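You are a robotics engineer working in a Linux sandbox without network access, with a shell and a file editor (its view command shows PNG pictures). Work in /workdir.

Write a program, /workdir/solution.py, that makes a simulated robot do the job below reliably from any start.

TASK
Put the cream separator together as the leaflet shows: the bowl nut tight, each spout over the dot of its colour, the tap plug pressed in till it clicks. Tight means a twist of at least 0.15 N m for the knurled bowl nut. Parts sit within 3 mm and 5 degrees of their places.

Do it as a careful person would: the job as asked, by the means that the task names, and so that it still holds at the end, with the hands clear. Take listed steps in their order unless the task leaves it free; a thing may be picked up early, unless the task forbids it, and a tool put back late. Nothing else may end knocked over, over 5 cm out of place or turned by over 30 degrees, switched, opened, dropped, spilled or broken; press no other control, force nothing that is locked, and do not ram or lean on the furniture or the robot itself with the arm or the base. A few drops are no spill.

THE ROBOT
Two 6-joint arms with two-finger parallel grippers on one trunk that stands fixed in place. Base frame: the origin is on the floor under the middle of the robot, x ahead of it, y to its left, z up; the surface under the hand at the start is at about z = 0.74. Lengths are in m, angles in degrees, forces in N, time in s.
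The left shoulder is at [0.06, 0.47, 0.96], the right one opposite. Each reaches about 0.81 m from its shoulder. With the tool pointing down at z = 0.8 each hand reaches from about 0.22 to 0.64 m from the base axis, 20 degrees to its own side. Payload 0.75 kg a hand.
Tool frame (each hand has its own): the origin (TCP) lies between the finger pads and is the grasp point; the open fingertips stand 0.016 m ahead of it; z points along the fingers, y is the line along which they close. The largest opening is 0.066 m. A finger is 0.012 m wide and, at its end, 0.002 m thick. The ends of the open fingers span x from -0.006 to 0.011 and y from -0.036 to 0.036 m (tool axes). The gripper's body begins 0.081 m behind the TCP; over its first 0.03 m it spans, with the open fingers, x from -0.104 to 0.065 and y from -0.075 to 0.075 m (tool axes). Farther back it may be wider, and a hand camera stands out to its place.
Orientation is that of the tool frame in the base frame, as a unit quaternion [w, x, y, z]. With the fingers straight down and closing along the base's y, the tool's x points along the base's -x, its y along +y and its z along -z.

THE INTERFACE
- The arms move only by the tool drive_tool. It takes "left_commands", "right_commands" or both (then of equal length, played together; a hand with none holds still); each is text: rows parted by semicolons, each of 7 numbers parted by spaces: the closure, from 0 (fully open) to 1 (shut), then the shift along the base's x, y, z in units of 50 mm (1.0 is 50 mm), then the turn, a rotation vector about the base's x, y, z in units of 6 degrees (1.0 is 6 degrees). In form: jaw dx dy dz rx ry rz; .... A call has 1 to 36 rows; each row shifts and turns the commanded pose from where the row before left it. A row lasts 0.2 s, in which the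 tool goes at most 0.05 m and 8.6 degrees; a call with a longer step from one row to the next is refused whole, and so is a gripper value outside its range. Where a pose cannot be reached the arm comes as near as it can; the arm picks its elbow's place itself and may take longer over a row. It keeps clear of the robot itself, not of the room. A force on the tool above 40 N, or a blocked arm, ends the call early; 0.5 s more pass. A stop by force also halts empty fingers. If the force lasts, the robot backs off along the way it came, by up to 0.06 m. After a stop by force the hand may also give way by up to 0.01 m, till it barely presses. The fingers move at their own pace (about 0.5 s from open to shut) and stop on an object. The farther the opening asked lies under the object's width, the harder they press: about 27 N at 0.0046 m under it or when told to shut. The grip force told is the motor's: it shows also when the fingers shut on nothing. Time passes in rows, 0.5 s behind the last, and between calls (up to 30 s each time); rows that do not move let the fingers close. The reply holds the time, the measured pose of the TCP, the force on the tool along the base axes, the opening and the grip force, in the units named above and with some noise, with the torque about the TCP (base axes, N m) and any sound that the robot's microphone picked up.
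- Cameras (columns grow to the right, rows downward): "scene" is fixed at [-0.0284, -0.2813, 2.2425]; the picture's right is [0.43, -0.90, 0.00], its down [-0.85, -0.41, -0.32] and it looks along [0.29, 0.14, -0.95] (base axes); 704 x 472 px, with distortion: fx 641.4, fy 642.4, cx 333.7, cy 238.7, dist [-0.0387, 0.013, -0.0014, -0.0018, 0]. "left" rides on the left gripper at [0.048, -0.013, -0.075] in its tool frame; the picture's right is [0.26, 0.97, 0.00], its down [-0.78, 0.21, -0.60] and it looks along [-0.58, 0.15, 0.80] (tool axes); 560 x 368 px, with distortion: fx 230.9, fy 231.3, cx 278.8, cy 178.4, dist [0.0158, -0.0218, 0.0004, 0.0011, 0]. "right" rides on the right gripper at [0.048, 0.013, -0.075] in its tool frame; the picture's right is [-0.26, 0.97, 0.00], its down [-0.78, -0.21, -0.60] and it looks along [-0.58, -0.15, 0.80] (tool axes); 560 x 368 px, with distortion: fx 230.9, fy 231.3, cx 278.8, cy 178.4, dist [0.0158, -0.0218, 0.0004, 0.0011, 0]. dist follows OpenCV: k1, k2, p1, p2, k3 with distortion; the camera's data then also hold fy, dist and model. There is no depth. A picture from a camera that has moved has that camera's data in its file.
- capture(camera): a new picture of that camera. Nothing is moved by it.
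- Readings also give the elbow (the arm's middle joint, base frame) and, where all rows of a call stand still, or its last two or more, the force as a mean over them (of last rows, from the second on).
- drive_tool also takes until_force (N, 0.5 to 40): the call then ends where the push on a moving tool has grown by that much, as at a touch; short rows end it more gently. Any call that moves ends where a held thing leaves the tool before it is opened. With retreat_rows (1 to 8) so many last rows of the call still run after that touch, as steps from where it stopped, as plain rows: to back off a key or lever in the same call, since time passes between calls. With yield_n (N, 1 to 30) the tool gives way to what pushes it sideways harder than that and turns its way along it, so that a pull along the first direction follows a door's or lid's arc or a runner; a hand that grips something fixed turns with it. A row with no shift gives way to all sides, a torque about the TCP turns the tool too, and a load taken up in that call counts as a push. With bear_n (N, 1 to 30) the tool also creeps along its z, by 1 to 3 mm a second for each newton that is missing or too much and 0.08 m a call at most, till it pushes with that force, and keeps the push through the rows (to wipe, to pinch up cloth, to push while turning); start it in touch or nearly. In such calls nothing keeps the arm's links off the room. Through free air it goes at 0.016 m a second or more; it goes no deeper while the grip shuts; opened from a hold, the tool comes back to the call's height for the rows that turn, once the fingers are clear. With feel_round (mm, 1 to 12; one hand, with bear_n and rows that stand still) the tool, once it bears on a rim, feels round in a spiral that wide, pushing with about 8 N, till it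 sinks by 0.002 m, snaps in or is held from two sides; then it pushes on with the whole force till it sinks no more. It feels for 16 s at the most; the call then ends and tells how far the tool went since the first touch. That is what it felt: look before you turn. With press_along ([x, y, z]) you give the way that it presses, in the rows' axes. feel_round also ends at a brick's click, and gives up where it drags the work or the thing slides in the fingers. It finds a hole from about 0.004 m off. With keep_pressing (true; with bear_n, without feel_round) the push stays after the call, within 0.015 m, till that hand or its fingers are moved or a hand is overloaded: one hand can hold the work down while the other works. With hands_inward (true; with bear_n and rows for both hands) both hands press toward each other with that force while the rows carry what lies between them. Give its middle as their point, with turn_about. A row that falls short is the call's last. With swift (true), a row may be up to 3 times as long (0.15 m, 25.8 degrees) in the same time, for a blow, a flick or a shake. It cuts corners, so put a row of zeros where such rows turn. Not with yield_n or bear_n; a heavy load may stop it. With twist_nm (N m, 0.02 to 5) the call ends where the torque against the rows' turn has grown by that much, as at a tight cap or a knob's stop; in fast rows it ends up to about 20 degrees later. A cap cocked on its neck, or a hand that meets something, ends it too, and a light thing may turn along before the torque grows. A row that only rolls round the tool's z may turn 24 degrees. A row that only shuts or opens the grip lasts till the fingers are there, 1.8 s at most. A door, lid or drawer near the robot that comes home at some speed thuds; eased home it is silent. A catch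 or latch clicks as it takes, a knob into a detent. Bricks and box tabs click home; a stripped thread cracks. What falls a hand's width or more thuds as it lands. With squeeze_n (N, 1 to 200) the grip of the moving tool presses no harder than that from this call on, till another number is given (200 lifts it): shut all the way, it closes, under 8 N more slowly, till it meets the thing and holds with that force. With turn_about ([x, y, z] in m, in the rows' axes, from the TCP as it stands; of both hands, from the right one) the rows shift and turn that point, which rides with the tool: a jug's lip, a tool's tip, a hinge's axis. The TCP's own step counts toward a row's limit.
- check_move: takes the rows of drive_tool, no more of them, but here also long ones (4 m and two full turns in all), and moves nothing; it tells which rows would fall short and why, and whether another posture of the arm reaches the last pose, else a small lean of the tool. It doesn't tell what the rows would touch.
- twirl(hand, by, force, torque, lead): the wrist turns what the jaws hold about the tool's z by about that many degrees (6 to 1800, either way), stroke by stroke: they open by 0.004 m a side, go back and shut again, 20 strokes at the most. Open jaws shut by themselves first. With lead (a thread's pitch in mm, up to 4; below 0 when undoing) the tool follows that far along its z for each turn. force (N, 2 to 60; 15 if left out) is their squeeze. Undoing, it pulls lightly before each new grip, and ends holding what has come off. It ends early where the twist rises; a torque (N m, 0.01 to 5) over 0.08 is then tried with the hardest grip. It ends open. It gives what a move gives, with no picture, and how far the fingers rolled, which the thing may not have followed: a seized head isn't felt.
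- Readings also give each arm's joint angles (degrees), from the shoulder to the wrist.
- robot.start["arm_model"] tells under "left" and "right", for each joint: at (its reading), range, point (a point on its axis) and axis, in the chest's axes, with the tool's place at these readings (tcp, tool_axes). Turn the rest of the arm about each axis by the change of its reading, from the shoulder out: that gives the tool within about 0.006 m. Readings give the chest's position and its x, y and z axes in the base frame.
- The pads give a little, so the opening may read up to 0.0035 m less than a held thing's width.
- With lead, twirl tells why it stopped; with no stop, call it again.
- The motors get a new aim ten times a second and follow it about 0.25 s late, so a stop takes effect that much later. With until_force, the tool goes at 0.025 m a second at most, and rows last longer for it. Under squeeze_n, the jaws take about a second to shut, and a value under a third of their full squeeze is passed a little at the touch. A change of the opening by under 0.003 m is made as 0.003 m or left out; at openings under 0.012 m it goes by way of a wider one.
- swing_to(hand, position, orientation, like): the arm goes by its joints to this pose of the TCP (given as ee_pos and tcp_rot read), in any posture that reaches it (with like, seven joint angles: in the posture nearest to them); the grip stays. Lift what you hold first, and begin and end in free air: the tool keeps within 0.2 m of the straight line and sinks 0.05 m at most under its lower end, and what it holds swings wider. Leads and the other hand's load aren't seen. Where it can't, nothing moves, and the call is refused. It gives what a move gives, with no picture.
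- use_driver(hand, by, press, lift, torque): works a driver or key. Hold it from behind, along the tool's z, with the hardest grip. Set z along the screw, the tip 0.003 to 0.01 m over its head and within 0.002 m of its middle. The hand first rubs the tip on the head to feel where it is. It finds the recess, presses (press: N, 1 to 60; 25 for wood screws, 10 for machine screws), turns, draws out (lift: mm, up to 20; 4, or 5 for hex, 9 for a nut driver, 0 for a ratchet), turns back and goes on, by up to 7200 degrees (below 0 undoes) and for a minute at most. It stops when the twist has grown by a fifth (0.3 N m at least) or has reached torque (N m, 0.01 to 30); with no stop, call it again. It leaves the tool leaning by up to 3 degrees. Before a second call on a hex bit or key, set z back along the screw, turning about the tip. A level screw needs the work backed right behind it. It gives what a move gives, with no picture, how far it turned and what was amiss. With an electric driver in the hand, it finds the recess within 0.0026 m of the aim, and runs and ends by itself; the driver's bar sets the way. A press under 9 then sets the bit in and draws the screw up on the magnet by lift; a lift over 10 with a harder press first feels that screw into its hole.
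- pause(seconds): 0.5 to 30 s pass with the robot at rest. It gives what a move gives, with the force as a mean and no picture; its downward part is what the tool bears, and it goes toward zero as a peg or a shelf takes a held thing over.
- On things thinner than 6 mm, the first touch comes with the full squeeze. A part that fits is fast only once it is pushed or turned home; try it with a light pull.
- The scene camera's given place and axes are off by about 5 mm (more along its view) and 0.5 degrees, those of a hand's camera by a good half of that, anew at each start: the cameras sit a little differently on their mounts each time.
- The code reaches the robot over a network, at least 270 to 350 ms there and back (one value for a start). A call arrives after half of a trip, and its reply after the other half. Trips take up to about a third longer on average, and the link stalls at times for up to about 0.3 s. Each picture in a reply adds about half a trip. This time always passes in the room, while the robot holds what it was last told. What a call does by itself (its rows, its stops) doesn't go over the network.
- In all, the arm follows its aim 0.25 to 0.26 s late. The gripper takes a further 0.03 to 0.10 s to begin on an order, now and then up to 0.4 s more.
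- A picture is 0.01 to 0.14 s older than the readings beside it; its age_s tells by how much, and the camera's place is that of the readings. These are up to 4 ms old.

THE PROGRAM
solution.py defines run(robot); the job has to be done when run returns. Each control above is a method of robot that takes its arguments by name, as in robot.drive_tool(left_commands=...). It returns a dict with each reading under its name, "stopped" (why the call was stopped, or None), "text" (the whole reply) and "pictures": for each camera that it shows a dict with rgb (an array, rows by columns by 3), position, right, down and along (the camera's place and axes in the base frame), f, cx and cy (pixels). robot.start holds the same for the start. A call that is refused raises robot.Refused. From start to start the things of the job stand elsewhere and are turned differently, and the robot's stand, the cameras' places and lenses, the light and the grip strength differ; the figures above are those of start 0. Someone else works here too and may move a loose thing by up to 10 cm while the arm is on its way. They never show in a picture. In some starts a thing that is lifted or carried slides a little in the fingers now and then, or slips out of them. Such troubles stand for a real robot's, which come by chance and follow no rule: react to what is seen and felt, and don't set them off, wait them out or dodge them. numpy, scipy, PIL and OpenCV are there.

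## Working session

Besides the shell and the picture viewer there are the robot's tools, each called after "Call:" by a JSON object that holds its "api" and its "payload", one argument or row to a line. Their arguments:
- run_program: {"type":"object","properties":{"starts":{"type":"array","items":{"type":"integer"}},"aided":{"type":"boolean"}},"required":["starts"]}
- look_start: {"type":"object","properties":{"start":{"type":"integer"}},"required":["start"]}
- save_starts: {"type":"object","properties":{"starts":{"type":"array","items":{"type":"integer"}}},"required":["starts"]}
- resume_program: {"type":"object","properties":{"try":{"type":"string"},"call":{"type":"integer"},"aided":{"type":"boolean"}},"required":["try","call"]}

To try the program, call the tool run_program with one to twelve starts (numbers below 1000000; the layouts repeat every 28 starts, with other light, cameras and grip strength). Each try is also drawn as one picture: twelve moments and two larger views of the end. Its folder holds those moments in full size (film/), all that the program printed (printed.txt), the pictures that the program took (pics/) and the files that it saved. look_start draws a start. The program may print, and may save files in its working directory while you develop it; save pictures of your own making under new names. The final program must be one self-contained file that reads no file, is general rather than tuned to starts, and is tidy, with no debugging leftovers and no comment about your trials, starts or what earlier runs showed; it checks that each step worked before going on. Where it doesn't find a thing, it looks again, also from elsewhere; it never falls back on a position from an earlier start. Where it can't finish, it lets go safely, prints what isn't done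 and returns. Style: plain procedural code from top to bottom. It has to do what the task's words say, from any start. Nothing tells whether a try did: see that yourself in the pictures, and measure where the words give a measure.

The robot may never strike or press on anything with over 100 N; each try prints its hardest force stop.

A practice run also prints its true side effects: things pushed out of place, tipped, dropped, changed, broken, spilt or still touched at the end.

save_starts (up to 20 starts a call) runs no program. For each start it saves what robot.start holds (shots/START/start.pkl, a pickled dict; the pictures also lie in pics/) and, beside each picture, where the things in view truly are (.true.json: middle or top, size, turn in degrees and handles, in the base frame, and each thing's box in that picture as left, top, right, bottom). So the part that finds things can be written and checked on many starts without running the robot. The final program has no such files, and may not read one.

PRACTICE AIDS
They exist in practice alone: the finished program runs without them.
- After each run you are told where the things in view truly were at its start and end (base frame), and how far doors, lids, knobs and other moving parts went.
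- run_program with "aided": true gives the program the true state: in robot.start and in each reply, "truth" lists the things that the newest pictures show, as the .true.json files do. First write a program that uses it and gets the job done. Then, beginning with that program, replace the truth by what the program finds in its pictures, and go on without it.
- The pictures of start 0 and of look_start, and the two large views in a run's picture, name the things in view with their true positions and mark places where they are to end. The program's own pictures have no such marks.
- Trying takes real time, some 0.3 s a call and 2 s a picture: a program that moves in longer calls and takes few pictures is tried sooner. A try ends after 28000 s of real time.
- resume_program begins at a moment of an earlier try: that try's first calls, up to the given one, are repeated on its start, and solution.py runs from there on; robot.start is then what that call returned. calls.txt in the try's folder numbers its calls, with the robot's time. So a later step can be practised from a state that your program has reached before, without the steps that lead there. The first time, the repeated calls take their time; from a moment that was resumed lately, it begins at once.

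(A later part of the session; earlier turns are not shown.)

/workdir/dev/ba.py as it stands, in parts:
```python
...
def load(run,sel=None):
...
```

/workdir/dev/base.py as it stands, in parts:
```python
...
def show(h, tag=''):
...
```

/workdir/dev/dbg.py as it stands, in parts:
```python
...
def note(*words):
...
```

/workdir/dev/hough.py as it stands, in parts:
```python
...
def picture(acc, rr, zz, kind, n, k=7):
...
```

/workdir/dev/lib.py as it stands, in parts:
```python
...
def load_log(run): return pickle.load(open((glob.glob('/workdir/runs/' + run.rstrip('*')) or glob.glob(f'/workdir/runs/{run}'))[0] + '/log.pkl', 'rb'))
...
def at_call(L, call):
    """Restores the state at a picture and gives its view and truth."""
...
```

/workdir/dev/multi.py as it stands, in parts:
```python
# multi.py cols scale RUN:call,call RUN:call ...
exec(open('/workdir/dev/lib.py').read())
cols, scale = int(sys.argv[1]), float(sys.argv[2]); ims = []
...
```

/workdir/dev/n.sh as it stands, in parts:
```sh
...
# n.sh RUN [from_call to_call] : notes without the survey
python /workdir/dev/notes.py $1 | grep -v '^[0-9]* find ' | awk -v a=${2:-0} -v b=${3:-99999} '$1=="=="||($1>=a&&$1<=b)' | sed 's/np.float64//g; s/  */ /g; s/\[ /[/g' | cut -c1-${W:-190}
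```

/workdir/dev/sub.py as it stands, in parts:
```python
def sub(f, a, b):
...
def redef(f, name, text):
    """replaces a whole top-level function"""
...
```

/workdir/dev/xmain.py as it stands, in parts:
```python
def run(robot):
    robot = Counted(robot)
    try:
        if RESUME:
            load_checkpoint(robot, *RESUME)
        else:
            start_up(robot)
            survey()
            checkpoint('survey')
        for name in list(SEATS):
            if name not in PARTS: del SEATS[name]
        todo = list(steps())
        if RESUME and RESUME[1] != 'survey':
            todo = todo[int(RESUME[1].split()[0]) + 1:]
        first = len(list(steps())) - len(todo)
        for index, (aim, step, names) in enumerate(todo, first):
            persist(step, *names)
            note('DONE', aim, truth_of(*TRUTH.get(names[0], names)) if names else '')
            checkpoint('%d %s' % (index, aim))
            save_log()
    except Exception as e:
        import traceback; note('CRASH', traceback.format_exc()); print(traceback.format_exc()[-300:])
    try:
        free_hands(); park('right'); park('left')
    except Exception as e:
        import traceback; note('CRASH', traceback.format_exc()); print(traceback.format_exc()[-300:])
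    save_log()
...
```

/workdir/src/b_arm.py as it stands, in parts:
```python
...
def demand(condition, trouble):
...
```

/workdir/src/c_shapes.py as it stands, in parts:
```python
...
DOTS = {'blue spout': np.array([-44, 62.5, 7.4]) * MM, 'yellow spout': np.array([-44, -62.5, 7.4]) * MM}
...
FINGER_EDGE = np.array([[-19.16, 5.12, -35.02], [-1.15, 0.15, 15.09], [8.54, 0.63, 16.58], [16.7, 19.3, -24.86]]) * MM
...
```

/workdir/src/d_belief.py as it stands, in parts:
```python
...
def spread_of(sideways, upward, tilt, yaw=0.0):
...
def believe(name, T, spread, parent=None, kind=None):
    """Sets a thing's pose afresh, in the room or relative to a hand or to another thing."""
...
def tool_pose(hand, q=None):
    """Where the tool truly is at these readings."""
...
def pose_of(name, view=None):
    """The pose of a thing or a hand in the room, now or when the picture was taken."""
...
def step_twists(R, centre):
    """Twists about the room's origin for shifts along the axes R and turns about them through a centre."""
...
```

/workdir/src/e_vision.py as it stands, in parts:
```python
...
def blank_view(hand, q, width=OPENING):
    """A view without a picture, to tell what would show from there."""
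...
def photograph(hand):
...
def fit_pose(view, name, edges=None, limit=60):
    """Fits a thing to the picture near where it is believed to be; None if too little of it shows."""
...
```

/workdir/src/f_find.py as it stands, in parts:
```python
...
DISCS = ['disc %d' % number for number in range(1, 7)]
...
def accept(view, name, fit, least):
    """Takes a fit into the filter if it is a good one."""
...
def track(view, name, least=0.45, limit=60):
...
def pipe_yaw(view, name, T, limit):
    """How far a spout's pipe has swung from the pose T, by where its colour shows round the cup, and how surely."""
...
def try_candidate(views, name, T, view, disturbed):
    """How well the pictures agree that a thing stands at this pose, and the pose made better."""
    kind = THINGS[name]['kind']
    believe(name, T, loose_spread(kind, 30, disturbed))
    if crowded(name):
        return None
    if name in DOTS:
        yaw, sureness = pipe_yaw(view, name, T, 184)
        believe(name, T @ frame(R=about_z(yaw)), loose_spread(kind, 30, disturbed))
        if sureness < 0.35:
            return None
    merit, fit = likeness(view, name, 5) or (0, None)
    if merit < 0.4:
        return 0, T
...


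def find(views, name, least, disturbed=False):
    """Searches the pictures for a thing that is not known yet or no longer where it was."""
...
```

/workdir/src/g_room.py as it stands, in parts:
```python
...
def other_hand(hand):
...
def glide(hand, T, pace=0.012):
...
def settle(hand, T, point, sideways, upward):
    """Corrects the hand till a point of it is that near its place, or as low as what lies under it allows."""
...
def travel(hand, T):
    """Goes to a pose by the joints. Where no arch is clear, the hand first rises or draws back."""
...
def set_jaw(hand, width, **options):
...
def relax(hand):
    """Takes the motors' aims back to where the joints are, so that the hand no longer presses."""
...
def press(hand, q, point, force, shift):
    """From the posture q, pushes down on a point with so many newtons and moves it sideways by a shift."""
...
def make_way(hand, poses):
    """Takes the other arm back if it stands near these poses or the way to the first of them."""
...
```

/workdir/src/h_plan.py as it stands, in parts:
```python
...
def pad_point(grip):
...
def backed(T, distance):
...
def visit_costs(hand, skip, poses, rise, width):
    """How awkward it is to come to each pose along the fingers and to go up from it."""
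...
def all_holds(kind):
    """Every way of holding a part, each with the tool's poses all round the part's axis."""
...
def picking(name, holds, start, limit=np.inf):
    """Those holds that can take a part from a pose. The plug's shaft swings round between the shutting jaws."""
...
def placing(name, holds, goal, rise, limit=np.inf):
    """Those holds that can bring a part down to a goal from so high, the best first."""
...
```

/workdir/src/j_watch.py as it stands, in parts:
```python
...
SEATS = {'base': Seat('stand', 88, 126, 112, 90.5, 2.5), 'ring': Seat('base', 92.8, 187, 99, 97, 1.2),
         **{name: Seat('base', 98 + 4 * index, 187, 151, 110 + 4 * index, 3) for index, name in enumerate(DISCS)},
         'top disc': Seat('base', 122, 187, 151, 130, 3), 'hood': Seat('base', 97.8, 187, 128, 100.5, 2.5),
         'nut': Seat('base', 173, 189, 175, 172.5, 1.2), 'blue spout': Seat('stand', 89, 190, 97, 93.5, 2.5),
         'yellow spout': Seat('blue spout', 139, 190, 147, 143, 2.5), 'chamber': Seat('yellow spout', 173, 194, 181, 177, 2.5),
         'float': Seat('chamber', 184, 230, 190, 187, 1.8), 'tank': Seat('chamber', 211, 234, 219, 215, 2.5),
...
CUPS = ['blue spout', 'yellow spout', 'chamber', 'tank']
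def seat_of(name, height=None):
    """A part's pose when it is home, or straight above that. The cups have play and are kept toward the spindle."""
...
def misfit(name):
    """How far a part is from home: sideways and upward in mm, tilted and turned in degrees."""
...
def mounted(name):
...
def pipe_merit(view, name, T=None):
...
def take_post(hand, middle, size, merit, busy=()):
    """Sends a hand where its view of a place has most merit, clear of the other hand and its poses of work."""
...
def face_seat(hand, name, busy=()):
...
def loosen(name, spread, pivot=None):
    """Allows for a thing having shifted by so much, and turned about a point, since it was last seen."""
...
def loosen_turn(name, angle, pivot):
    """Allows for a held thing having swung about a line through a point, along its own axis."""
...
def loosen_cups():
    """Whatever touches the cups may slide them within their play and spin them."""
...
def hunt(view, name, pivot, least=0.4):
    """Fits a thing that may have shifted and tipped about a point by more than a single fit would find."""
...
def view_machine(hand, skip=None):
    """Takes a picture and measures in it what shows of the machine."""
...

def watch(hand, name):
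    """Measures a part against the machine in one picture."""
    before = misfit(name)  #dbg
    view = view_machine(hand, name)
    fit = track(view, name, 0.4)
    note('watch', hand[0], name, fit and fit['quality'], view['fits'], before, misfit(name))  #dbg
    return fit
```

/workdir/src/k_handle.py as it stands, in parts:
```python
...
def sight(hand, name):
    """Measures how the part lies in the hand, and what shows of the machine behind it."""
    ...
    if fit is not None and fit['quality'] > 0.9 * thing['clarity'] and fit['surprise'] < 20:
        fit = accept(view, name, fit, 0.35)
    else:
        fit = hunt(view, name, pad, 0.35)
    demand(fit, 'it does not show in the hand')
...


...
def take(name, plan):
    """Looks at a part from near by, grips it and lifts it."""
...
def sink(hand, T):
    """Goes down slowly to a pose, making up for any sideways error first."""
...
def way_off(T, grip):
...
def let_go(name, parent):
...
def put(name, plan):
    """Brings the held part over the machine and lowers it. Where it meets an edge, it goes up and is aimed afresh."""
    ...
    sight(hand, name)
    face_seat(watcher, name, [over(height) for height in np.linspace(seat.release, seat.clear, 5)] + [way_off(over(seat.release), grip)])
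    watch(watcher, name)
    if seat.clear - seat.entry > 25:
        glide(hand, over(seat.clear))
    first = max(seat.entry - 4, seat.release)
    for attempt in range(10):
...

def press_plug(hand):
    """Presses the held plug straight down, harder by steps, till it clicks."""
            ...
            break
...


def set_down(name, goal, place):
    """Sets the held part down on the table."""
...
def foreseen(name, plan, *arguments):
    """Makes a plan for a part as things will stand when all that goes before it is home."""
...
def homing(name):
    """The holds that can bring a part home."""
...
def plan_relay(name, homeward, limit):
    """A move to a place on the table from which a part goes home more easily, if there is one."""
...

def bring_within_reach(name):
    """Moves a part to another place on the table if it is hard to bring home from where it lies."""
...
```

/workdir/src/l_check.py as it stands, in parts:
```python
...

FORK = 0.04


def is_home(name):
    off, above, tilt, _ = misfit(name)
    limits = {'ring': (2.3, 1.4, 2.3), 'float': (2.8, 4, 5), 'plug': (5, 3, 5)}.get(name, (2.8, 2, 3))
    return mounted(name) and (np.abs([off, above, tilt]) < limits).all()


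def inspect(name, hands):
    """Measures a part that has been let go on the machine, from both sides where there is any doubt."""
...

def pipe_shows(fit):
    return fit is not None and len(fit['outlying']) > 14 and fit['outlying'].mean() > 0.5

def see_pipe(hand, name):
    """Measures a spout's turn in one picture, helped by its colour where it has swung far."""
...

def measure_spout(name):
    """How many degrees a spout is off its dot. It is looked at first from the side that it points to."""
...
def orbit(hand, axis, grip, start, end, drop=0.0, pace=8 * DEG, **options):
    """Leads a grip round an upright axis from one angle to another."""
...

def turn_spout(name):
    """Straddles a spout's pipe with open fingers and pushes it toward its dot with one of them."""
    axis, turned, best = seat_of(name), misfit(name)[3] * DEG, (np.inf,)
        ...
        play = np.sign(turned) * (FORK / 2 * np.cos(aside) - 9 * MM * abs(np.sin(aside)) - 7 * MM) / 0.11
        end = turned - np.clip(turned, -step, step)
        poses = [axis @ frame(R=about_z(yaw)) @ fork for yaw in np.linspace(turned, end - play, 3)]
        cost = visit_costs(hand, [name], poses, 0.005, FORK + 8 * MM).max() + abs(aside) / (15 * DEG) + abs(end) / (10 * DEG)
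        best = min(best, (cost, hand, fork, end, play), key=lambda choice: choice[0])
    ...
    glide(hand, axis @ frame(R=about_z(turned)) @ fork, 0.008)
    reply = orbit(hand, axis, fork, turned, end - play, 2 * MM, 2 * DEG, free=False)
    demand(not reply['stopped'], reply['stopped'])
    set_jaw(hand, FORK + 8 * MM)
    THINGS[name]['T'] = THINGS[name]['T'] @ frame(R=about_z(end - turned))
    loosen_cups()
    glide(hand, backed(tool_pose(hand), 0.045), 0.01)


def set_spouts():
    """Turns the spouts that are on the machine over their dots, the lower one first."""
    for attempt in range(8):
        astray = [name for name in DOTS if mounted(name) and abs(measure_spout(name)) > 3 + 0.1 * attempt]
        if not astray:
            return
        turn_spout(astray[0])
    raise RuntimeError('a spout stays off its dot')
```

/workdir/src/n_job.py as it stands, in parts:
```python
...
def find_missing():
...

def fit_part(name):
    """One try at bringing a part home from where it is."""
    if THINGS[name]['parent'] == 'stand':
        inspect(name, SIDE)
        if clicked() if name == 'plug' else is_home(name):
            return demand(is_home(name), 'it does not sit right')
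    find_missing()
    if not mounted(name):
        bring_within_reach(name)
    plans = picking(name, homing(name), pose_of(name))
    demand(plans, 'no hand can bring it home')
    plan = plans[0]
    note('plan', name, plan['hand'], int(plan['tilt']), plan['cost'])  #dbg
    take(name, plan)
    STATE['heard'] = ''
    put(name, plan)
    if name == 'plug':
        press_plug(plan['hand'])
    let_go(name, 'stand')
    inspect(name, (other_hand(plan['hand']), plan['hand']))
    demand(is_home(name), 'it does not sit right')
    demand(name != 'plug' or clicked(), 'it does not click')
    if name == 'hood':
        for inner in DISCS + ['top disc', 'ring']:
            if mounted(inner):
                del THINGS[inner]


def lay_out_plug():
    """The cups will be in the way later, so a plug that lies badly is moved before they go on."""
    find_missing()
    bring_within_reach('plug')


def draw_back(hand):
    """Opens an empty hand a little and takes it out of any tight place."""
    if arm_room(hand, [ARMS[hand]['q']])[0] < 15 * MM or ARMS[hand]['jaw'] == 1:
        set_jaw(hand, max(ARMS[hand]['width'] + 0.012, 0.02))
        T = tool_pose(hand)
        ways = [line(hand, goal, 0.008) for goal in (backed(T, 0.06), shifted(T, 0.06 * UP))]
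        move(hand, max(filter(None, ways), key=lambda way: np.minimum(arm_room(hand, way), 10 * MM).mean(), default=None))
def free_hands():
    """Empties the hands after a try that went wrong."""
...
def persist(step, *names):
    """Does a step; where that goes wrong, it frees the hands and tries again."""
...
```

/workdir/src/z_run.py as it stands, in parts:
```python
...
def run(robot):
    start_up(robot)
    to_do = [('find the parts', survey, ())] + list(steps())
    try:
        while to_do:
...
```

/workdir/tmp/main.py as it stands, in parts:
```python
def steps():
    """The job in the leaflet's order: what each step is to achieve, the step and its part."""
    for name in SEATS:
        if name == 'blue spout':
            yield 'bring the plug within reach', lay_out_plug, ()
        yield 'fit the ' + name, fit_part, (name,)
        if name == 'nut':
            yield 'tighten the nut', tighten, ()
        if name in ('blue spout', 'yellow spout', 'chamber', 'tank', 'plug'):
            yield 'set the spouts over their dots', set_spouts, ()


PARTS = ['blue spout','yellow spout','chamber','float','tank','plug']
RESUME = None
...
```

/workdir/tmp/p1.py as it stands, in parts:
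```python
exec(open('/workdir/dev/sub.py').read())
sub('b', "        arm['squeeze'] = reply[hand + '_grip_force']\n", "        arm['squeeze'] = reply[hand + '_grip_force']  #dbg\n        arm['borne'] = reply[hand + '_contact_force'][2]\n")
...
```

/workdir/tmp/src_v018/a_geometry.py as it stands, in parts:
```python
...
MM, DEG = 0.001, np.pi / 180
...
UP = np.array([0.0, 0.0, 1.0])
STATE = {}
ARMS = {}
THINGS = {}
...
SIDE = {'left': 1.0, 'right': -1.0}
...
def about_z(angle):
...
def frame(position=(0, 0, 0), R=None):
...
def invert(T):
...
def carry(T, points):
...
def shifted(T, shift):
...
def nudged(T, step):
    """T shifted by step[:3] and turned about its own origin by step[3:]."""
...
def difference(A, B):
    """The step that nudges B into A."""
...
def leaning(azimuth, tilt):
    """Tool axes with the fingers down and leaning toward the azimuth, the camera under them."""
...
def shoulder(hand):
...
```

```bash
cd /workdir && sed -n '/^def believe/,/^def predict/p' src/d_belief.py; for f in nudged step_twists leaning spread_of loose_spread pipe_yaw footprint track_neighbours uncovered; do sed -n "/^def $f(/,/^$/p" src/*.py; done; python - <<'E'
import pickle, glob, collections, numpy as np
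S=collections.defaultdict(list)
for d in sorted(glob.glob('/workdir/runs/0[012]*')):
    if d.split('/')[-1][:3] not in ('009','010','011','012','013','020','021','023'): continue
    try: L=pickle.load(open(d+'/log.pkl','rb'))
    except Exception: continue
    for e in L:
        if e[0]!='note': continue
        t=[x for x in e[1:] if isinstance(x,str)][0]; w=t.split()
        if w[0] in('sight','watch'):
            r=w[1:] if w[0]=='sight' else w[2:]
            n=r[0] if r[0] not in('top','blue','yellow') else r[0]+r[1]; r=r[1:] if r[0] not in('top','blue','yellow','disc') else r[2:]
            S[w[0],n].append(-1 if r[0]=='None' else float(r[0]) if r[0][0]=='0' else np.nan)
for k,v in sorted(S.items()):
    v=np.array(v); g=v[v>0]; print(k,len(v),'none',(v<0).sum(), np.round(np.percentile(g,[0,10,50]),2) if len(g) else '')
E
```

```text
def believe(name, T, spread, parent=None, kind=None):
    """Sets a thing's pose afresh, in the room or relative to a hand or to another thing."""
    if name not in THINGS:
        THINGS[name] = {'kind': kind or name, 'slot': new_slot(spread)}
    slot = THINGS[name]['slot']
    THINGS[name].update(T=T, parent=parent, lost=False)
    STATE['P'][slot] = 0
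    STATE['P'][:, slot] = 0
    STATE['P'][np.ix_(slot, slot)] = np.diag(np.square(spread)) if np.ndim(spread) == 1 else spread


def known(name):
    return name in THINGS and not THINGS[name]['lost']


def joint_errors(hand, q):
    errors = ARMS[hand]['errors']
    return errors[OFFSET] + errors[WANDER] + np.r_[0, errors[SAG], 0] * gravity_levers(hand, q)


def tool_pose(hand, q=None):
    """Where the tool truly is at these readings."""
    q = ARMS[hand]['q'] if q is None else q
    return shifted(forward(hand, q + joint_errors(hand, q)), ARMS[hand]['errors'][ROOT])


def readings_for(hand, T):
    """The joint readings at which the tool truly has this pose, or None."""
    true = inverse(hand, shifted(T, -ARMS[hand]['errors'][ROOT]))
    return None if true is None else true - joint_errors(hand, true - ARMS[hand]['errors'][OFFSET])


def camera_mount(hand):
    return nudged(ARMS[hand]['mount'], ARMS[hand]['errors'][MOUNT])


def camera_pose(view):
    return tool_pose(view['hand'], view['q']) @ camera_mount(view['hand'])


def pose_of(name, view=None):
    """The pose of a thing or a hand in the room, now or when the picture was taken."""
    if name is None:
        return frame()
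    if name in ARMS:
        return tool_pose(name, view['q'] if view and view['hand'] == name else None)
    return pose_of(THINGS[name]['parent'], view) @ THINGS[name]['T']


def step_twists(R, centre):
    """Twists about the room's origin for shifts along the axes R and turns about them through a centre."""
    return np.block([[R, cross_matrix(centre) @ R], [np.zeros((3, 3)), R]])


def twists(name, view):
    """How each number in the filter moves a thing or a hand."""
    out = np.zeros((6, len(STATE['P'])))
    if name in ARMS:
        q, slot = view['q'] if view['hand'] == name else ARMS[name]['q'], ARMS[name]['slot']
        _, axes, pivots = linkage(name, q + joint_errors(name, q))
        joints = np.hstack([np.cross(pivots, axes), axes]).T
        out[:, slot[OFFSET]] = out[:, slot[WANDER]] = joints
        out[:, slot[SAG]] = (joints * gravity_levers(name, q))[:, 1:5]
        out[:3, slot[ROOT]] = np.eye(3)
    elif name is not None:
        parent = THINGS[name]['parent']
        out = twists(parent, view)
        out[:, THINGS[name]['slot']] = step_twists(pose_of(parent, view)[:3, :3], pose_of(name, view)[:3, 3])
    return out


def predict(view, name):
def nudged(T, step):
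    """T shifted by step[:3] and turned about its own origin by step[3:]."""
    return frame(T[:3, 3] + step[:3], turn(step[3:]) @ T[:3, :3])

def step_twists(R, centre):
    """Twists about the room's origin for shifts along the axes R and turns about them through a centre."""
    return np.block([[R, cross_matrix(centre) @ R], [np.zeros((3, 3)), R]])

def leaning(azimuth, tilt):
    """Tool axes with the fingers down and leaning toward the azimuth, the camera under them."""
    return about_z(azimuth) @ about_y(np.pi - tilt)

def spread_of(sideways, upward, tilt, yaw=0.0):
    return np.array([sideways * MM, sideways * MM, upward * MM, tilt * DEG, tilt * DEG, yaw * DEG])

def loose_spread(kind, sideways, disturbed=False):
    """How far a thing may be from where it is supposed to stand."""
    if kind == 'plug':
        return spread_of(sideways, 0.7, 1.2, 8)
    yaw = 3 if kind in DOTS else 0
    return spread_of(sideways, 4, 4, yaw) if disturbed else spread_of(sideways, 0.5 if kind in RACK_LEVEL else 0.2, 0.3, yaw)

def pipe_yaw(view, name, T, limit):
    """How far a spout's pipe has swung from the pose T, by where its colour shows round the cup, and how surely."""
    yaws, seen = np.arange(-limit, limit, 2) * DEG, invert(camera_pose(view)) @ T
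    axis = carry(SHAPES[name][1]['place'], np.outer(np.arange(62, 114, 4) * MM, UP))
    points = np.concatenate([axis @ about_z(yaw).T for yaw in yaws])
    free = uncovered(view, name, carry(seen, points)) & ~hidden(points, invert(seen)[:3, 3], SHAPES[name][0]['outline'] * 1.06)
    coloured = pixel_values(tint_map(view, TINT[name]), project(view, carry(seen, points))) * free
    shares = coloured.reshape(len(yaws), -1).sum(1) / (free.reshape(len(yaws), -1).sum(1) + 3)
    shares = np.convolve(shares, [0.1, 0.25, 0.3, 0.25, 0.1], 'same')
    return yaws[shares.argmax()], shares.max()

def footprint(name):
    """Where a thing's middle is, and how far round that nothing else can stand."""
    kind = THINGS[name]['kind']
    if kind == 'plug':
        return carry(pose_of(name), 41 * MM * UP), 8 * MM
    return pose_of(name)[:3, 3], SHAPES[kind][0]['outline'][:, 0].max()

def track_neighbours(view, skip=None):
    """Sharpens the arm's calibration on the things round about, and notes those that are plainly gone."""
    camera = camera_pose(view)[:3, 3]
    distances = {name: np.linalg.norm(pose_of(name, view)[:3, 3] - camera) for name, thing in THINGS.items()
                 if not thing['lost'] and thing['parent'] is None and name != skip}
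    for name in sorted(distances, key=distances.get):
        fit = fit_pose(view, name) if distances[name] < 0.3 else None
        if fit and not accept(view, name, fit, 0.55) and name != 'stand':
            THINGS[name]['lost'] = fit['shown'] > 0.8 and fit['count'] > 40 and fit['quality'] < 0.26
            if THINGS[name]['lost']: note('gone', name, fit['quality'])  #dbg

def uncovered(view, name, points):
    """Which points, in the camera's frame, are in the picture and hidden by no hand and no other thing."""
    free = (pixel_values(view['clear'], project(view, points)) > 0) & (points[:, 2] > 0.02)
    room = invert(camera_pose(view))
    T, balls = view['other_hand']
    centres, lengths = carry(room @ T, balls[:, :3]), np.linalg.norm(points, axis=1, keepdims=True)
    along = points / lengths @ centres.T
    free &= ~(((centres ** 2).sum(1) - along ** 2 < balls[:, 3] ** 2) & (along > 0) & (along < lengths)).any(1)
    for back, half in fixtures():
        free &= ~behind_box(back @ invert(room), half, points)
    for other, thing in THINGS.items():
        if other != name and not thing['lost'] and free.any():
            T = room @ pose_of(other, view)
            rays = points[free]
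            nearest = rays * np.clip(rays @ T[:3, 3] / (rays * rays).sum(1), 0, 1)[:, None]
            near = np.flatnonzero(free)[np.linalg.norm(nearest - T[:3, 3], axis=1) < REACH[thing['kind']]]
            if len(near):
                free[near] = ~blocked(thing['kind'], T, points[near] * (1 - 1.5 * MM / lengths[near]))
    return free

('sight', 'base') 2 none 0 [0.69 0.69 0.7 ]
('sight', 'bluespout') 33 none 0 [0.65 0.66 0.71]
('sight', 'chamber') 33 none 0 [0.35 0.43 0.67]
('sight', 'disc') 12 none 0 [0.62 0.63 0.66]
('sight', 'float') 21 none 0 [0.71 0.76 0.8 ]
('sight', 'hood') 2 none 0 [0.86 0.86 0.86]
('sight', 'nut') 4 none 0 [0.65 0.65 0.66]
('sight', 'plug') 36 none 0 [0.64 0.74 0.78]
('sight', 'ring') 2 none 0 [0.7  0.71 0.73]
('sight', 'tank') 18 none 0 [0.73 0.75 0.81]
('sight', 'topdisc') 2 none 0 [0.66 0.66 0.66]
('sight', 'yellowspout') 33 none 0 [0.77 0.79 0.82]
('watch', 'bluespout') 33 none 6 [0.51 0.52 0.64]
('watch', 'chamber') 39 none 7 [0.48 0.56 0.64]
('watch', 'float') 21 none 0 [0.62 0.68 0.73]
('watch', 'plug') 32 none 3 [0.49 0.52 0.65]
('watch', 'tank') 18 none 0 [0.62 0.68 0.74]
('watch', 'yellowspout') 37 none 6 [0.49 0.6  0.64]
```

```bash
cd /workdir && cat dev/sub.py && cat > tmp/p2.py <<'E'
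exec(open('/workdir/dev/sub.py').read())

# --- vision
redef('j', 'hunt', '''def hunt(view, name, pivot, least=0.45, shift=3, tip=4):
    """Fits a thing that may have shifted and tipped about a point by more than a single fit would find."""
    thing, start = THINGS[name], THINGS[name]['T']
    steps = step_twists(np.eye(3), pivot - start[:3, 3]) * np.repeat([shift * MM, tip * DEG], 3)
    loosen(name, np.repeat([1.2 * MM, 1.5 * DEG], 3), pivot)
    best = -np.inf, start
    for guess in np.random.default_rng(0).normal(size=(36, 6)) * np.linspace(0, 1, 36)[:, None] ** 0.3:
        thing['T'] = nudged(start, steps @ guess)
        fit = fit_pose(view, name)
        if fit is not None and fit['shown'] > 0.2:
            T = thing['T'] @ invert(fit['prior']) @ fit['T']
            strayed = np.linalg.norm(np.linalg.solve(steps, difference(T, start)))
            best = max(best, (fit['quality'] - 0.015 * strayed, T), key=lambda trial: trial[0])
    thing['T'] = best[1] if best[0] > least - 0.03 else start
    loosen(name, np.repeat([2 * MM, 2 * DEG], 3), pivot)
    return track(view, name, least, 1)
''')
redef('j', 'watch', '''def watch(hand, name):
    """Measures a held part against the machine in one picture."""
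    before = misfit(name)  #dbg
    view = view_machine(hand, name)
    fit = fit_pose(view, name)
    if fit and fit['count'] > 100 and fit['quality'] < 0.4:
        fit = hunt(view, name, pad_point(THINGS[name]['grip']), 0.5, 5)
        note('watch hunts', fit and fit['quality'])  #dbg
    else:
        fit = accept(view, name, fit, 0.4)
    note('watch', hand[0], name, fit and fit['quality'], view['fits'], before, misfit(name))  #dbg
''')
sub('k', "fit = hunt(view, name, pad, 0.35)", "fit = hunt(view, name, pad)")
sub('k', "fit = accept(view, name, fit, 0.35)", "fit = accept(view, name, fit, 0.45)")
E
python tmp/p2.py; cat > dev/t38.py <<'E'
# recovery rate of hunt on logged in-hand and watcher pictures
exec(open('/workdir/dev/lib.py').read())
rng = np.random.default_rng(1); import collections
R = collections.defaultdict(list)
for run in sys.argv[1:]:
    L = load_log(run); seen = set()
    for e in L:
        if e[0] != 'note': continue
        w = e[2].split()
        if w[0] not in ('sight', 'watch') or 'None' in w[2:5] and w[0] == 'watch': continue
        name = [n for n in SEATS if ' ' + n + ' ' in e[2]][0]
        if (w[0], name) in seen: continue
        seen.add((w[0], name))
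        out = []
        for k in range(3):
            view, hand, _ = at_call(L, e[1]); thing = THINGS[name]; pad = pad_point(thing['grip'])
            if k: thing['T'] = nudged(good, step_twists(np.eye(3), pad - good[:3, 3]) @ (rng.normal(size=6) * np.repeat([2.5 * MM, 3 * DEG], 3)))
            t = time.time(); fit = hunt(view, name, pad); t = time.time() - t
            if not k: good, q0 = thing['T'], fit and fit['quality']
            else: out.append((fit and round(fit['quality'], 2), round(np.linalg.norm(thing['T'][:3, 3] - good[:3, 3]) / MM, 1)))
        print(run[4:], w[0], name, q0 and round(q0, 2), out, '%.1fs' % t, flush=True)
E
(OMP_NUM_THREADS=1 python dev/t38.py 023_start3 023_start27 & OMP_NUM_THREADS=1 python dev/t38.py 023_start2; wait) | sed 's/np.float64//g'
```

```text
def sub(f, a, b):
    f = '/workdir/src/' + [x for x in sorted(__import__('os').listdir('/workdir/src')) if x.startswith(f + '_')][0]
    s = open(f).read(); assert s.count(a) == 1, (f, s.count(a), a); open(f, 'w').write(s.replace(a, b))
def redef(f, name, text):
    """replaces a whole top-level function"""
    import re
    f = '/workdir/src/' + [x for x in sorted(__import__('os').listdir('/workdir/src')) if x.startswith(f + '_')][0]
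    s = open(f).read(); m = re.search(r'^def %s\(.*?(?=^\S|\Z)' % name, s, re.S | re.M); assert m, name
    open(f, 'w').write(s[:m.start()] + (text.strip('\n') + '\n\n\n' if text.strip() else '') + s[m.end():])
start2 sight blue spout 0.75 [((0.75), (0.0)), ((0.74), (0.0))] 2.6s
start3 sight blue spout 0.73 [((0.74), (0.0)), ((0.74), (0.0))] 2.8s
start2 watch blue spout 0.69 [((0.7), (0.4)), ((0.68), (0.5))] 1.4s
start3 watch blue spout 0.77 [((0.77), (0.2)), ((0.77), (0.3))] 1.3s
start2 sight yellow spout 0.86 [((0.86), (0.0)), ((0.86), (0.0))] 2.4s
start3 sight yellow spout 0.79 [((0.79), (0.0)), ((0.79), (0.0))] 2.6s
start2 watch yellow spout 0.6 [((0.59), (1.2)), ((0.6), (0.1))] 1.5s
start3 watch yellow spout 0.56 [((0.59), (3.2)), ((0.58), (2.2))] 1.5s
start2 sight chamber 0.71 [((0.72), (0.0)), ((0.71), (0.0))] 1.7s
start3 sight chamber 0.73 [((0.46), (2.4)), (None, (4.5))] 1.6s
start27 sight plug 0.74 [((0.75), (0.1)), ((0.75), (0.1))] 0.5s
start2 watch chamber 0.69 [((0.69), (0.1)), ((0.68), (0.1))] 0.8s
start2 sight float 0.8 [((0.81), (0.0)), ((0.8), (0.0))] 0.6s
start2 watch float 0.73 [((0.73), (0.0)), ((0.72), (0.1))] 0.4s
start2 sight tank 0.83 [((0.83), (0.0)), ((0.84), (0.1))] 1.0s
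start27 sight blue spout 0.67 [((0.68), (0.0)), ((0.67), (0.1))] 2.8s
start2 watch tank 0.75 [((0.75), (0.1)), ((0.75), (0.1))] 0.7s
start2 sight plug 0.86 [((0.86), (0.4)), ((0.85), (0.8))] 0.5s
start2 watch plug 0.59 [((0.6), (0.1)), ((0.62), (2.2))] 0.4s
start27 sight yellow spout 0.81 [((0.81), (0.0)), ((0.81), (0.0))] 2.5s
start27 sight chamber 0.78 [((0.78), (0.0)), ((0.77), (0.0))] 1.5s
start27 watch chamber 0.79 [((0.79), (0.0)), ((0.78), (0.0))] 0.5s
```

```bash
cd /workdir && cat > tmp/p3.py <<'E'
exec(open('/workdir/dev/sub.py').read())
sub('j', """    for guess in np.random.default_rng(0).normal(size=(36, 6)) * np.linspace(0, 1, 36)[:, None] ** 0.3:
        thing['T'] = nudged(start, steps @ guess)
""", """    for index, guess in enumerate(np.random.default_rng(0).normal(size=(60, 6)) @ steps.T):
        thing['T'] = nudged(start, guess) if index % 3 == 2 or 0 < index < 20 else nudged(best[1], 0.5 * guess * (index > 0))
""")
E
python tmp/p3.py; cat > dev/t39.py <<'E'
exec(open('/workdir/dev/lib.py').read())
rng = np.random.default_rng(int(sys.argv[4])); L = load_log(sys.argv[1]); name = sys.argv[3]; out = []
for k in range(9):
    view, hand, _ = at_call(L, int(sys.argv[2])); thing = THINGS[name]; pad = pad_point(thing['grip'])
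    if k: thing['T'] = nudged(good, step_twists(np.eye(3), pad - good[:3, 3]) @ (rng.normal(size=6) * np.repeat([2.5 * MM, 3 * DEG], 3)))
    s = thing['T']; fit = hunt(view, name, pad)
    if not k: good = thing['T']; print('first', fit['quality'], difference(good, s) / np.repeat([MM, DEG], 3))
    else: out.append('%.1f>%.1f q%.2f' % (np.linalg.norm(s[:3, 3] - good[:3, 3]) / MM, np.linalg.norm(thing['T'][:3, 3] - good[:3, 3]) / MM, fit['quality'] if fit else 0))
print(out)
E
(OMP_NUM_THREADS=1 python dev/t39.py 023_start3 93 chamber 1 & OMP_NUM_THREADS=1 python dev/t39.py 023_start3 93 chamber 2; wait)
```

```text
first 0.7313199777295587 [-4.7971 -0.3659  1.2651  0.0831 -0.2784 -2.098 ]
['9.6>0.0 q0.74', '3.3>0.0 q0.74', '2.7>0.0 q0.74', '3.4>0.0 q0.74', '15.3>0.0 q0.74', '3.5>0.0 q0.74', '6.7>0.0 q0.74', '5.4>0.0 q0.74']
first 0.7313199777295587 [-4.7971 -0.3659  1.2651  0.0831 -0.2784 -2.098 ]
['7.4>0.0 q0.73', '1.2>0.0 q0.73', '4.2>0.0 q0.74', '3.5>0.0 q0.74', '6.8>0.0 q0.73', '12.6>0.0 q0.74', '7.5>0.0 q0.74', '3.3>0.0 q0.74']
```

```bash
cd /workdir && cat > tmp/p4.py <<'E'
exec(open('/workdir/dev/sub.py').read())

# --- spouts
redef('l', 'is_home', '''def is_home(name):
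    """Whether a part sits in its place. Till it is pressed, the plug stands loosely in the tap."""
    off, above, tilt, _ = misfit(name)
    limits = {'ring': (2.3, 1.4, 2.3), 'float': (2.8, 4, 5), 'plug': (4, 6, 18)}.get(name, (2.8, 2, 3))
    return mounted(name) and (np.abs([off, above, tilt]) < limits).all()
''')
redef('l', 'inspect', '''def inspect(name, hands=('left', 'right')):
    """Measures a part that has been let go on the machine, from both sides where there is any doubt; is it home?"""
    seat, T = SEATS[name], seat_of(name)
    if seat.onto in CUPS and mounted(seat.onto) and misfit(seat.onto)[2] > 3:
        T = pose_of(seat.onto) @ invert(seat_of(seat.onto)) @ T
    believe(name, invert(pose_of('stand')) @ T, spread_of(1.5, 1.5, 4 if name == 'plug' else 1.5, 4 if name in DOTS else 0), 'stand')
    loosen_cups()
    seen = False
    for hand in hands:
        face_seat(hand, name)
        view = view_machine(hand, name)
        fit = name in DOTS and fit_pipe(view, name, 0.55) or track(view, name, 0.55) or hunt(view, name, THINGS[name]['T'][:3, 3], 0.45, 4, 6)
        seen = seen or fit is not None
        note('inspect', hand[0], name, fit and fit['quality'], view['fits'], misfit(name))  #dbg
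        if seen and is_home(name):
            break
    THINGS[name]['lost'] = not seen
    return is_home(name)
''')
redef('l', 'pipe_shows', '')
redef('l', 'see_pipe', '''def fit_pipe(view, name, least=0.4):
    """Measures a spout with its turn, helped by its colour where it has swung far; None if the pipe does not show."""
    thing, start = THINGS[name], THINGS[name]['T']
    loosen_turn(name, 3 * DEG, start[:3, 3])
    swung, sureness = pipe_yaw(view, name, pose_of(name), 100)
    for yaw in [swung, 0] if sureness > 0.55 else [0]:
        thing['T'] = start @ frame(R=about_z(yaw))
        fit = fit_pose(view, name)
        note('pipe', view['hand'][0], name, yaw / DEG, float(sureness), fit and (round(float(fit['quality']), 2), len(fit['outlying']), round(float(fit['outlying'].sum()), 1)))  #dbg
        if fit and len(fit['outlying']) > 14 and fit['outlying'].mean() > 0.5 and accept(view, name, fit, least):
            note('turned', name, misfit(name))  #dbg
            return fit


def see_pipe(hand, name):
    return fit_pipe(view_machine(hand, name), name)
''')
redef('l', 'measure_spout', '''def seek_pipe(hands, name):
    """Measures a spout's turn from where the hands are, else from wherever its pipe shows best."""
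    for hand, reach in itertools.product(hands, (None, 0.03, 0.11)):
        if reach:
            take_post(hand, carry(pose_of(name), [0.06, 0, 0.03]), reach, lambda view: pipe_merit(view, name))
        if pipe_merit(blank_view(hand, ARMS[hand]['q'], ARMS[hand]['width']), name) > 4.7 and see_pipe(hand, name):
            return True
    return False


def measure_spout(name):
    """How many degrees a spout is off its dot. It is looked at first from the side that it points to."""
    demand(seek_pipe(sorted(SIDE, key=lambda hand: -SIDE[hand] * DOTS[name][1]), name), 'the pipe of the %s does not show' % name)
    return misfit(name)[3]
''')
sub('l', '''def turn_spout(name):
    """Straddles a spout's pipe with open fingers and pushes it toward its dot with one of them."""''',
 '''def turn_spout(name, goal):
    """Straddles a spout's pipe with open fingers and pushes it with one of them toward an angle from its dot."""''')
sub('l', "end = turned - np.clip(turned, -step, step)", "end = turned - np.clip(turned - goal, -step, step)")
sub('l', "+ abs(end) / (10 * DEG)", "+ abs(end - goal) / (10 * DEG)")
sub('l', '''    reply = orbit(hand, axis, fork, turned, end - play, 2 * MM, 2 * DEG, free=False)
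    demand(not reply['stopped'], reply['stopped'])
    set_jaw(hand, FORK + 8 * MM)
    THINGS[name]['T'] = THINGS[name]['T'] @ frame(R=about_z(end - turned))
    loosen_cups()
    glide(hand, backed(tool_pose(hand), 0.045), 0.01)
''', '''    start, stop = turned, end - play
    for _ in range(3):
        reply = orbit(hand, axis, fork, start, stop, 0, 2 * DEG, free=False)
        demand(not reply['stopped'], reply['stopped'])
        THINGS[name]['T'] = THINGS[name]['T'] @ frame(R=about_z(end - misfit(name)[3] * DEG))
        loosen_cups()
        short = end - misfit(name)[3] * DEG if see_pipe(hand, name) else 0
        if not 1.5 * DEG < -short * np.sign(play) < 8 * DEG:
            break
        start, stop = stop, stop + short
    orbit(hand, axis, fork, stop, stop + 0.7 * play, 0, 2 * DEG, free=False)
    glide(hand, backed(tool_pose(hand), 0.045), 0.01)
''')
sub('l', "np.linspace(turned, end - play, 3)]\n        cost = visit_costs(hand, [name], poses, 0.005, FORK + 8 * MM)", "np.linspace(turned, end - play, 3)]\n        cost = visit_costs(hand, [name], poses, 0.005, FORK)")
redef('l', 'set_spouts', '''def set_spouts():
    """Turns the spouts that are on the machine over their dots. The lower one takes the upper one along."""
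    for attempt in range(8):
        turns = {name: measure_spout(name) for name in DOTS if mounted(name)}
        astray = [name for name in turns if abs(turns[name]) > 3.4 + 0.1 * attempt]
        if not astray:
            return
        apart = turns['blue spout'] - list(turns.values())[-1]
        turn_spout(astray[0], apart / 2 * DEG if abs(apart) < 4 else 0)
        demand(inspect(list(filter(mounted, CUPS))[-1]), 'a cup has jumped out of its seat')
    raise RuntimeError('a spout stays off its dot')


def clicked():
    return 'snap' in STATE['heard'] or 'click' in STATE['heard']


def press_plug():
    """Presses on the plug's head with shut fingertips, harder by steps, till it clicks."""
    head, best = lambda: carry(pose_of('plug'), 0.082 * UP), (np.inf,)
    demand(inspect('plug'), 'the plug does not stand in the tap')
    if clicked():
        return
    for hand, tilt, aside in itertools.product(SIDE, range(10, 61, 10), np.array([0, -20, 20]) * DEG):
        R = leaning(np.arctan2(*(head() - shoulder(hand))[1::-1]) + aside, tilt * DEG)
        cost = visit_costs(hand, ['plug'], [frame(head() - R @ FINGERTIP, R)], 0.03, 0)[0] + (tilt / 40) ** 2 + abs(aside) / (20 * DEG)
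        best = min(best, (cost, hand, R), key=lambda choice: choice[0])
    demand(best[0] < np.inf, 'no hand reaches the plug')
    _, hand, R = best
    over = lambda height: frame(head() + height * UP - R @ FINGERTIP, R)
    note('press with', hand, best[0], float(np.arccos(-R[2, 2]) / DEG))  #dbg
    ARMS[hand]['jaw'] = 1.0
    make_way(hand, [over(0.03), over(0)])
    travel(hand, over(0.03))
    view_machine(hand)
    glide(hand, over(6 * MM), 0.008)
    settle(hand, over(6 * MM), FINGERTIP, 2 * MM, 3 * MM)
    sink(hand, over(0))
    q, point, lean = ARMS[hand]['q'], head(), (seat_of('plug')[:3, 3] - head()) * [1, 1, 0]
    for force in range(5, 42, 4):
        reply = press(hand, q, point, force, lean * (force > 5))
        note('press', force, (carry(tool_pose(hand), FINGERTIP) - point) / MM, reply[hand + '_contact_force'], reply['stopped'], STATE['heard'])  #dbg
        if reply['stopped'] or clicked():
            break
    relax(hand)
    glide(hand, shifted(tool_pose(hand), 0.03 * UP), 0.008)
    demand(clicked(), 'the plug does not click')
    demand(inspect('tank'), 'a cup has jumped out of its seat')
''')
sub('l', "FORK = 0.04\n", "FORK = 0.04\nFINGERTIP = FINGER_EDGE[2] * [1, 0, 1]\n")
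redef('k', 'clicked', '')
redef('k', 'press_plug', '')
sub('k', '''    if name in DOTS:
        loosen_turn(name, 4 * DEG, pad)
''', '''    if name in DOTS:
        loosen_turn(name, 4 * DEG, pad)
        loosen_turn(name, 3 * DEG, thing['T'][:3, 3])
''')
sub('k', '''    face_seat(watcher, name, [over(height) for height in np.linspace(seat.release, seat.clear, 5)] + [way_off(over(seat.release), grip)])
    watch(watcher, name)
    if seat.clear - seat.entry > 25:
        glide(hand, over(seat.clear))
''', '''    busy = [over(height) for height in np.linspace(seat.release, seat.clear, 5)] + [way_off(over(seat.release), grip)]
    face_seat(watcher, name, busy)
    watch(watcher, name)
    if seat.clear - seat.entry > 25:
        glide(hand, over(seat.clear))
    if name in DOTS:
        glide(hand, over(seat.entry + 12))
        seek_pipe([watcher], name)
        face_seat(watcher, name, busy)
''')
redef('k', 'bring_within_reach', '''def move_aside(name, plan):
    take(name, plan)
    THINGS[name]['origin'] = plan['goal']
    sight(plan['hand'], name)
    set_down(name, plan['goal'], plan['place'])


def bring_within_reach(name):
    """Moves a part to another place on the table if it is hard to bring home from where it lies."""
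    homeward = foreseen(name, homing)
    direct = min((hold['cost'] for hold in foreseen(name, picking, homeward, pose_of(name))), default=np.inf)
    plan = homeward and direct > homeward[0]['cost'] + 4 and plan_relay(name, homeward, direct - 1)
    if plan:
        note('relay', name, plan['hand'], plan['tilt'], plan['grip'].height, plan['cost'], plan['onward'], plan['goal'][:3, 3] / MM)  #dbg
        move_aside(name, plan)
''')

# --- the job
redef('n', 'fit_part', '''def fit_part(name):
    """One try at bringing a part home from where it is."""
    if (name not in THINGS or THINGS[name]['parent'] == 'stand') and inspect(name):
        return
    find_missing()
    if not mounted(name):
        bring_within_reach(name)
    plans = picking(name, homing(name), pose_of(name))
    demand(plans, 'no hand can bring it home')
    plan = plans[0]
    note('plan', name, plan['hand'], int(plan['tilt']), plan['cost'])  #dbg
    forget_load(name)
    take(name, plan)
    if name == 'plug':
        STATE['heard'] = ''
    put(name, plan)
    let_go(name, 'stand')
    demand(inspect(name, (other_hand(plan['hand']), plan['hand'])), 'it does not sit right')
    if name == 'hood':
        for inner in filter(mounted, DISCS + ['top disc', 'ring']):
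            del THINGS[inner]


def forget_load(name):
    """The float rides in the chamber and the plug in the tank; they are looked for again when those are back."""
    load = {'chamber': 'float', 'tank': 'plug'}.get(name)
    if load in THINGS and THINGS[load]['parent'] == 'stand':
        del THINGS[load]


def take_off(name):
    """Takes a cup off the machine and back to its place on the table."""
    forget_load(name)
    goal = THINGS[name]['origin']
    plans = placing(name, picking(name, all_holds(name), pose_of(name)), goal, 0.05)
    demand(plans, 'no hand can take off the ' + name)
    note('take off', name, plans[0]['hand'], plans[0]['cost'])  #dbg
    move_aside(name, dict(plans[0], goal=goal))


def mend_stack(fitted):
    """Where a cup has jumped out of its seat, takes off what lies on it and builds up again."""
    cups = [name for name in CUPS if name in fitted]
    on_machine = lambda name: THINGS[name]['parent'] == 'stand'
    if not cups or on_machine(cups[-1]) and inspect(cups[-1]):
        return
    first = next((name for name in cups if not (on_machine(name) and inspect(name))), cups[-1])
    note('MEND from', first)  #dbg
    upper = list(filter(on_machine, CUPS[CUPS.index(first) + 1:]))
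    for name in upper:
        inspect(name)
    for name in filter(mounted, reversed(upper)):
        take_off(name)
    for name in fitted[fitted.index(first):]:
        fit_part(name)
''')
redef('n', 'persist', '''def persist(step, names, fitted):
    """Does a step; where that goes wrong, it frees the hands, sees to the parts fitted so far and tries again."""
    for attempt in range(6):
        try:
            if attempt:
                free_hands()
                mend_stack(fitted)
            return step(*names)
        except Exception as error:
            trouble = error
            import traceback; note('TROUBLE', step.__name__, names, str(error), '' if isinstance(error, RuntimeError) else traceback.format_exc()); print(step.__name__, *names, error)  #dbg
            photograph('left'); photograph('right')  #dbg
    raise trouble
''')
redef('z', 'steps', '''def steps():
    """The job in the leaflet's order: what each step is to achieve, the step and its part."""
    for name in SEATS:
        if name == 'blue spout':
            yield 'bring the plug within reach', lay_out_plug, ()
        yield 'fit the ' + name, fit_part, (name,)
        if name == 'nut':
            yield 'tighten the nut', tighten, ()
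        if name == 'plug':
            yield 'press in the plug', press_plug, ()
        if name in DOTS or name == 'plug':
            yield 'set the spouts over their dots', set_spouts, ()
''')
sub('z', '''    to_do = [('find the parts', survey, ())] + list(steps())
''', '''    to_do, fitted = [('find the parts', survey, ())] + list(steps()), []
''')
sub('z', '''            persist(step, *names)
''', '''            persist(step, names, fitted)
            fitted += names
''')
s = open('/workdir/dev/xmain.py').read()
s = s.replace("            persist(step, *names)\n", "            persist(step, names, [n for _, _, ns in list(steps())[:index] for n in ns])\n")
s = s.replace("print(traceback.format_exc()[-300:])", "print('CRASH', repr(e))")
open('/workdir/dev/xmain.py', 'w').write(s)
E
python tmp/p4.py && cat src/m_nut.py && grep -n "orbit(" src/*.py
```

```text
# ---------------------------------------------------------------- the nut

PITCH = 1.5 * MM
TWIST = 0.3
BOWL_GRIP = Grip(0, 43, 12, 66, 55, 66, (-85, -75, -65, -55, 55, 65, 75))
NUT_GRIP = Grip(0, 9.5, 11, 42, 28.4, 42, range(-50, 51, 10))


def nut_gap():
    """How far the nut still is over the hood."""
    return (invert(pose_of('hood')) @ pose_of('nut'))[2, 3] - SHAPES['hood'][0]['outline'][-1, 1]


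def plan_strokes():
    """Grips for one hand to hold the bowl still and for the other to turn the nut far at a go."""
    best = {'merit': -np.inf}
    bowl, nut = pose_of('hood'), pose_of('hood') @ frame(68 * MM * UP)
    holds = [way @ grip_pose(BOWL_GRIP, tilt) for tilt in BOWL_GRIP.tilts for way in TURNS]
    for hand in SIDE:
        hold_costs = visit_costs(other_hand(hand), ['hood', 'nut'], [bowl @ hold for hold in holds], 0.01, OPENING)
        able = [index for index in hold_costs.argsort()[:30] if hold_costs[index] < np.inf]
        for tilt in NUT_GRIP.tilts if able else ():
            grips = [way @ grip_pose(NUT_GRIP, tilt) for way in TURNS[::-1]]
            poses = [nut @ grip for grip in grips]
            room = apart(poses, hand_balls(NUT_GRIP.release * MM), [bowl @ holds[index] for index in able], hand_balls(OPENING))
            costs = np.where(room > 0, 2 * np.exp(-np.maximum(room, 0) / (5 * MM)), np.inf) + hold_costs[able]
            costs += visit_costs(hand, ['hood', 'nut'], poses, 0.01, NUT_GRIP.release * MM)[:, None]
            worst = costs
            for steps in range(1, 11):
                worst = np.maximum(worst, np.roll(costs, -steps, 0))
                first, hold = np.unravel_index(worst.argmin(), worst.shape)
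                merit = np.log(steps) - 0.3 * worst.min() - abs(tilt - 5) / 80
                if merit > best['merit']:
                    joints = np.array([readings_for(hand, poses[(first + step) % len(poses)]) for step in range(steps + 1)])
                    if np.abs(np.diff(joints, axis=0)).max() < 40 * DEG:
                        best = {'merit': merit, 'hand': hand, 'grip': grips[first], 'stroke': steps * 15 * DEG, 'hold': holds[able[hold]]}
                        best['tilt'] = tilt, BOWL_GRIP.tilts[able[hold] // 24], round(float(worst.min()), 1)  #dbg
    demand('hand' in best, 'the hands cannot reach it together')
    return best


def straddle_bowl(hand, hold):
    """Lays the fingers on the hood's cone, and returns the arm's posture there."""
    T = pose_of('hood') @ hold
    ARMS[hand]['jaw'] = 0.0
    make_way(hand, [backed(T, 0.06), T])
    travel(hand, backed(T, 0.06))
    watch(hand, 'nut')
    T = pose_of('hood') @ hold
    glide(hand, T, 0.008)
    settle(hand, T, pad_point(BOWL_GRIP), 1 * MM, 1.3 * MM)
    set_jaw(hand, BOWL_GRIP.width * MM)
    return ARMS[hand]['q']


def nut_axis():
    return seat_of('nut', misfit('nut')[1] + SEATS['nut'].home)


def stroke_nut(hand, grip, stroke):
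    """Grips the nut, turns it on till the stroke ends or the twist rises, and goes back. Tells whether it rose."""
    axis, drop = nut_axis(), PITCH * stroke / (2 * np.pi)
    settle(hand, axis @ grip, pad_point(NUT_GRIP), 1.2 * MM, 1.3 * MM)
    set_jaw(hand, 0)
    demand(holds(hand, NUT_GRIP), 'the grip missed it')
    reply = orbit(hand, axis, grip, 0, -stroke, drop, 7 * DEG, free=False, twist_nm=TWIST)
    turned = wrap(difference(tool_pose(hand), axis @ grip)[5] + stroke / 2) - stroke / 2
    note('stroke', turned / DEG, 'gap', nut_gap() / MM, 'torque', reply[hand + '_wrist_torque'][2], 'w', ARMS[hand]['width'] / MM, 'hold', ARMS[other_hand(hand)]['width'] / MM, ARMS[other_hand(hand)]['squeeze'], reply['stopped'], STATE['heard'])  #dbg
    relax(hand)
    set_jaw(hand, NUT_GRIP.release * MM)
    drop = min(-drop * turned / stroke, max(nut_gap(), 0))
    THINGS['nut']['T'] = shifted(THINGS['nut']['T'], -drop * UP)
    loosen('nut', spread_of(0.1, 0.5, 0.1))
    back = orbit(hand, axis, grip, turned, 0, drop)
    demand(not back['stopped'], back['stopped'])
    return bool(reply['stopped'])


def tighten():
    """One hand bears down on the bowl, which would spin, while the other runs the nut down till its twist rises."""
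    plan = plan_strokes()
    hand, helper = plan['hand'], other_hand(plan['hand'])
    note('strokes', hand, plan['tilt'], plan['stroke'] / DEG, plan['merit'])  #dbg
    posture = straddle_bowl(helper, plan['hold'])
    bear = lambda force: press(helper, posture, carry(pose_of('hood'), 0.037 * UP), force, np.zeros(3))
    bear(8)
    ARMS[hand]['jaw'] = 1 - NUT_GRIP.opening * MM / OPENING
    travel(hand, backed(nut_axis() @ plan['grip'], 0.04))
    watch(hand, 'nut')
    glide(hand, nut_axis() @ plan['grip'], 0.008)
    force, stops = 8, 0
    for count in range(int(12 * 2 * np.pi / plan['stroke'])):
        stops = stops + 1 if stroke_nut(hand, plan['grip'], plan['stroke']) else 0
        if count % 3 == 2 or nut_gap() < 1.5 * MM or stops:
            watch(helper, 'nut')
            note(truth_of('nut', 'hood'))  #dbg
        if stops > 1:
            break
        if nut_gap() < 1 * MM and not stops:
            force = min(max(force + 2 * plan['stroke'], 16), 28)
            bear(force)
    glide(hand, backed(tool_pose(hand), 0.045), 0.01)
    watch(hand, 'nut')
    park(hand)
    relax(helper)
    set_jaw(helper, OPENING)
    glide(helper, backed(tool_pose(helper), 0.06), 0.01)
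    watch(helper, 'nut')
    demand(nut_gap() < 1 * MM, 'it does not run down')
    demand(stops > 1, 'its twist does not rise')


src/l_check.py:68:def orbit(hand, axis, grip, start, end, drop=0.0, pace=8 * DEG, **options):
src/l_check.py:99:        reply = orbit(hand, axis, fork, start, stop, 0, 2 * DEG, free=False)
src/l_check.py:107:    orbit(hand, axis, fork, stop, stop + 0.7 * play, 0, 2 * DEG, free=False)
src/m_nut.py:66:    reply = orbit(hand, axis, grip, 0, -stroke, drop, 7 * DEG, free=False, twist_nm=TWIST)
src/m_nut.py:74:    back = orbit(hand, axis, grip, turned, 0, drop)
```

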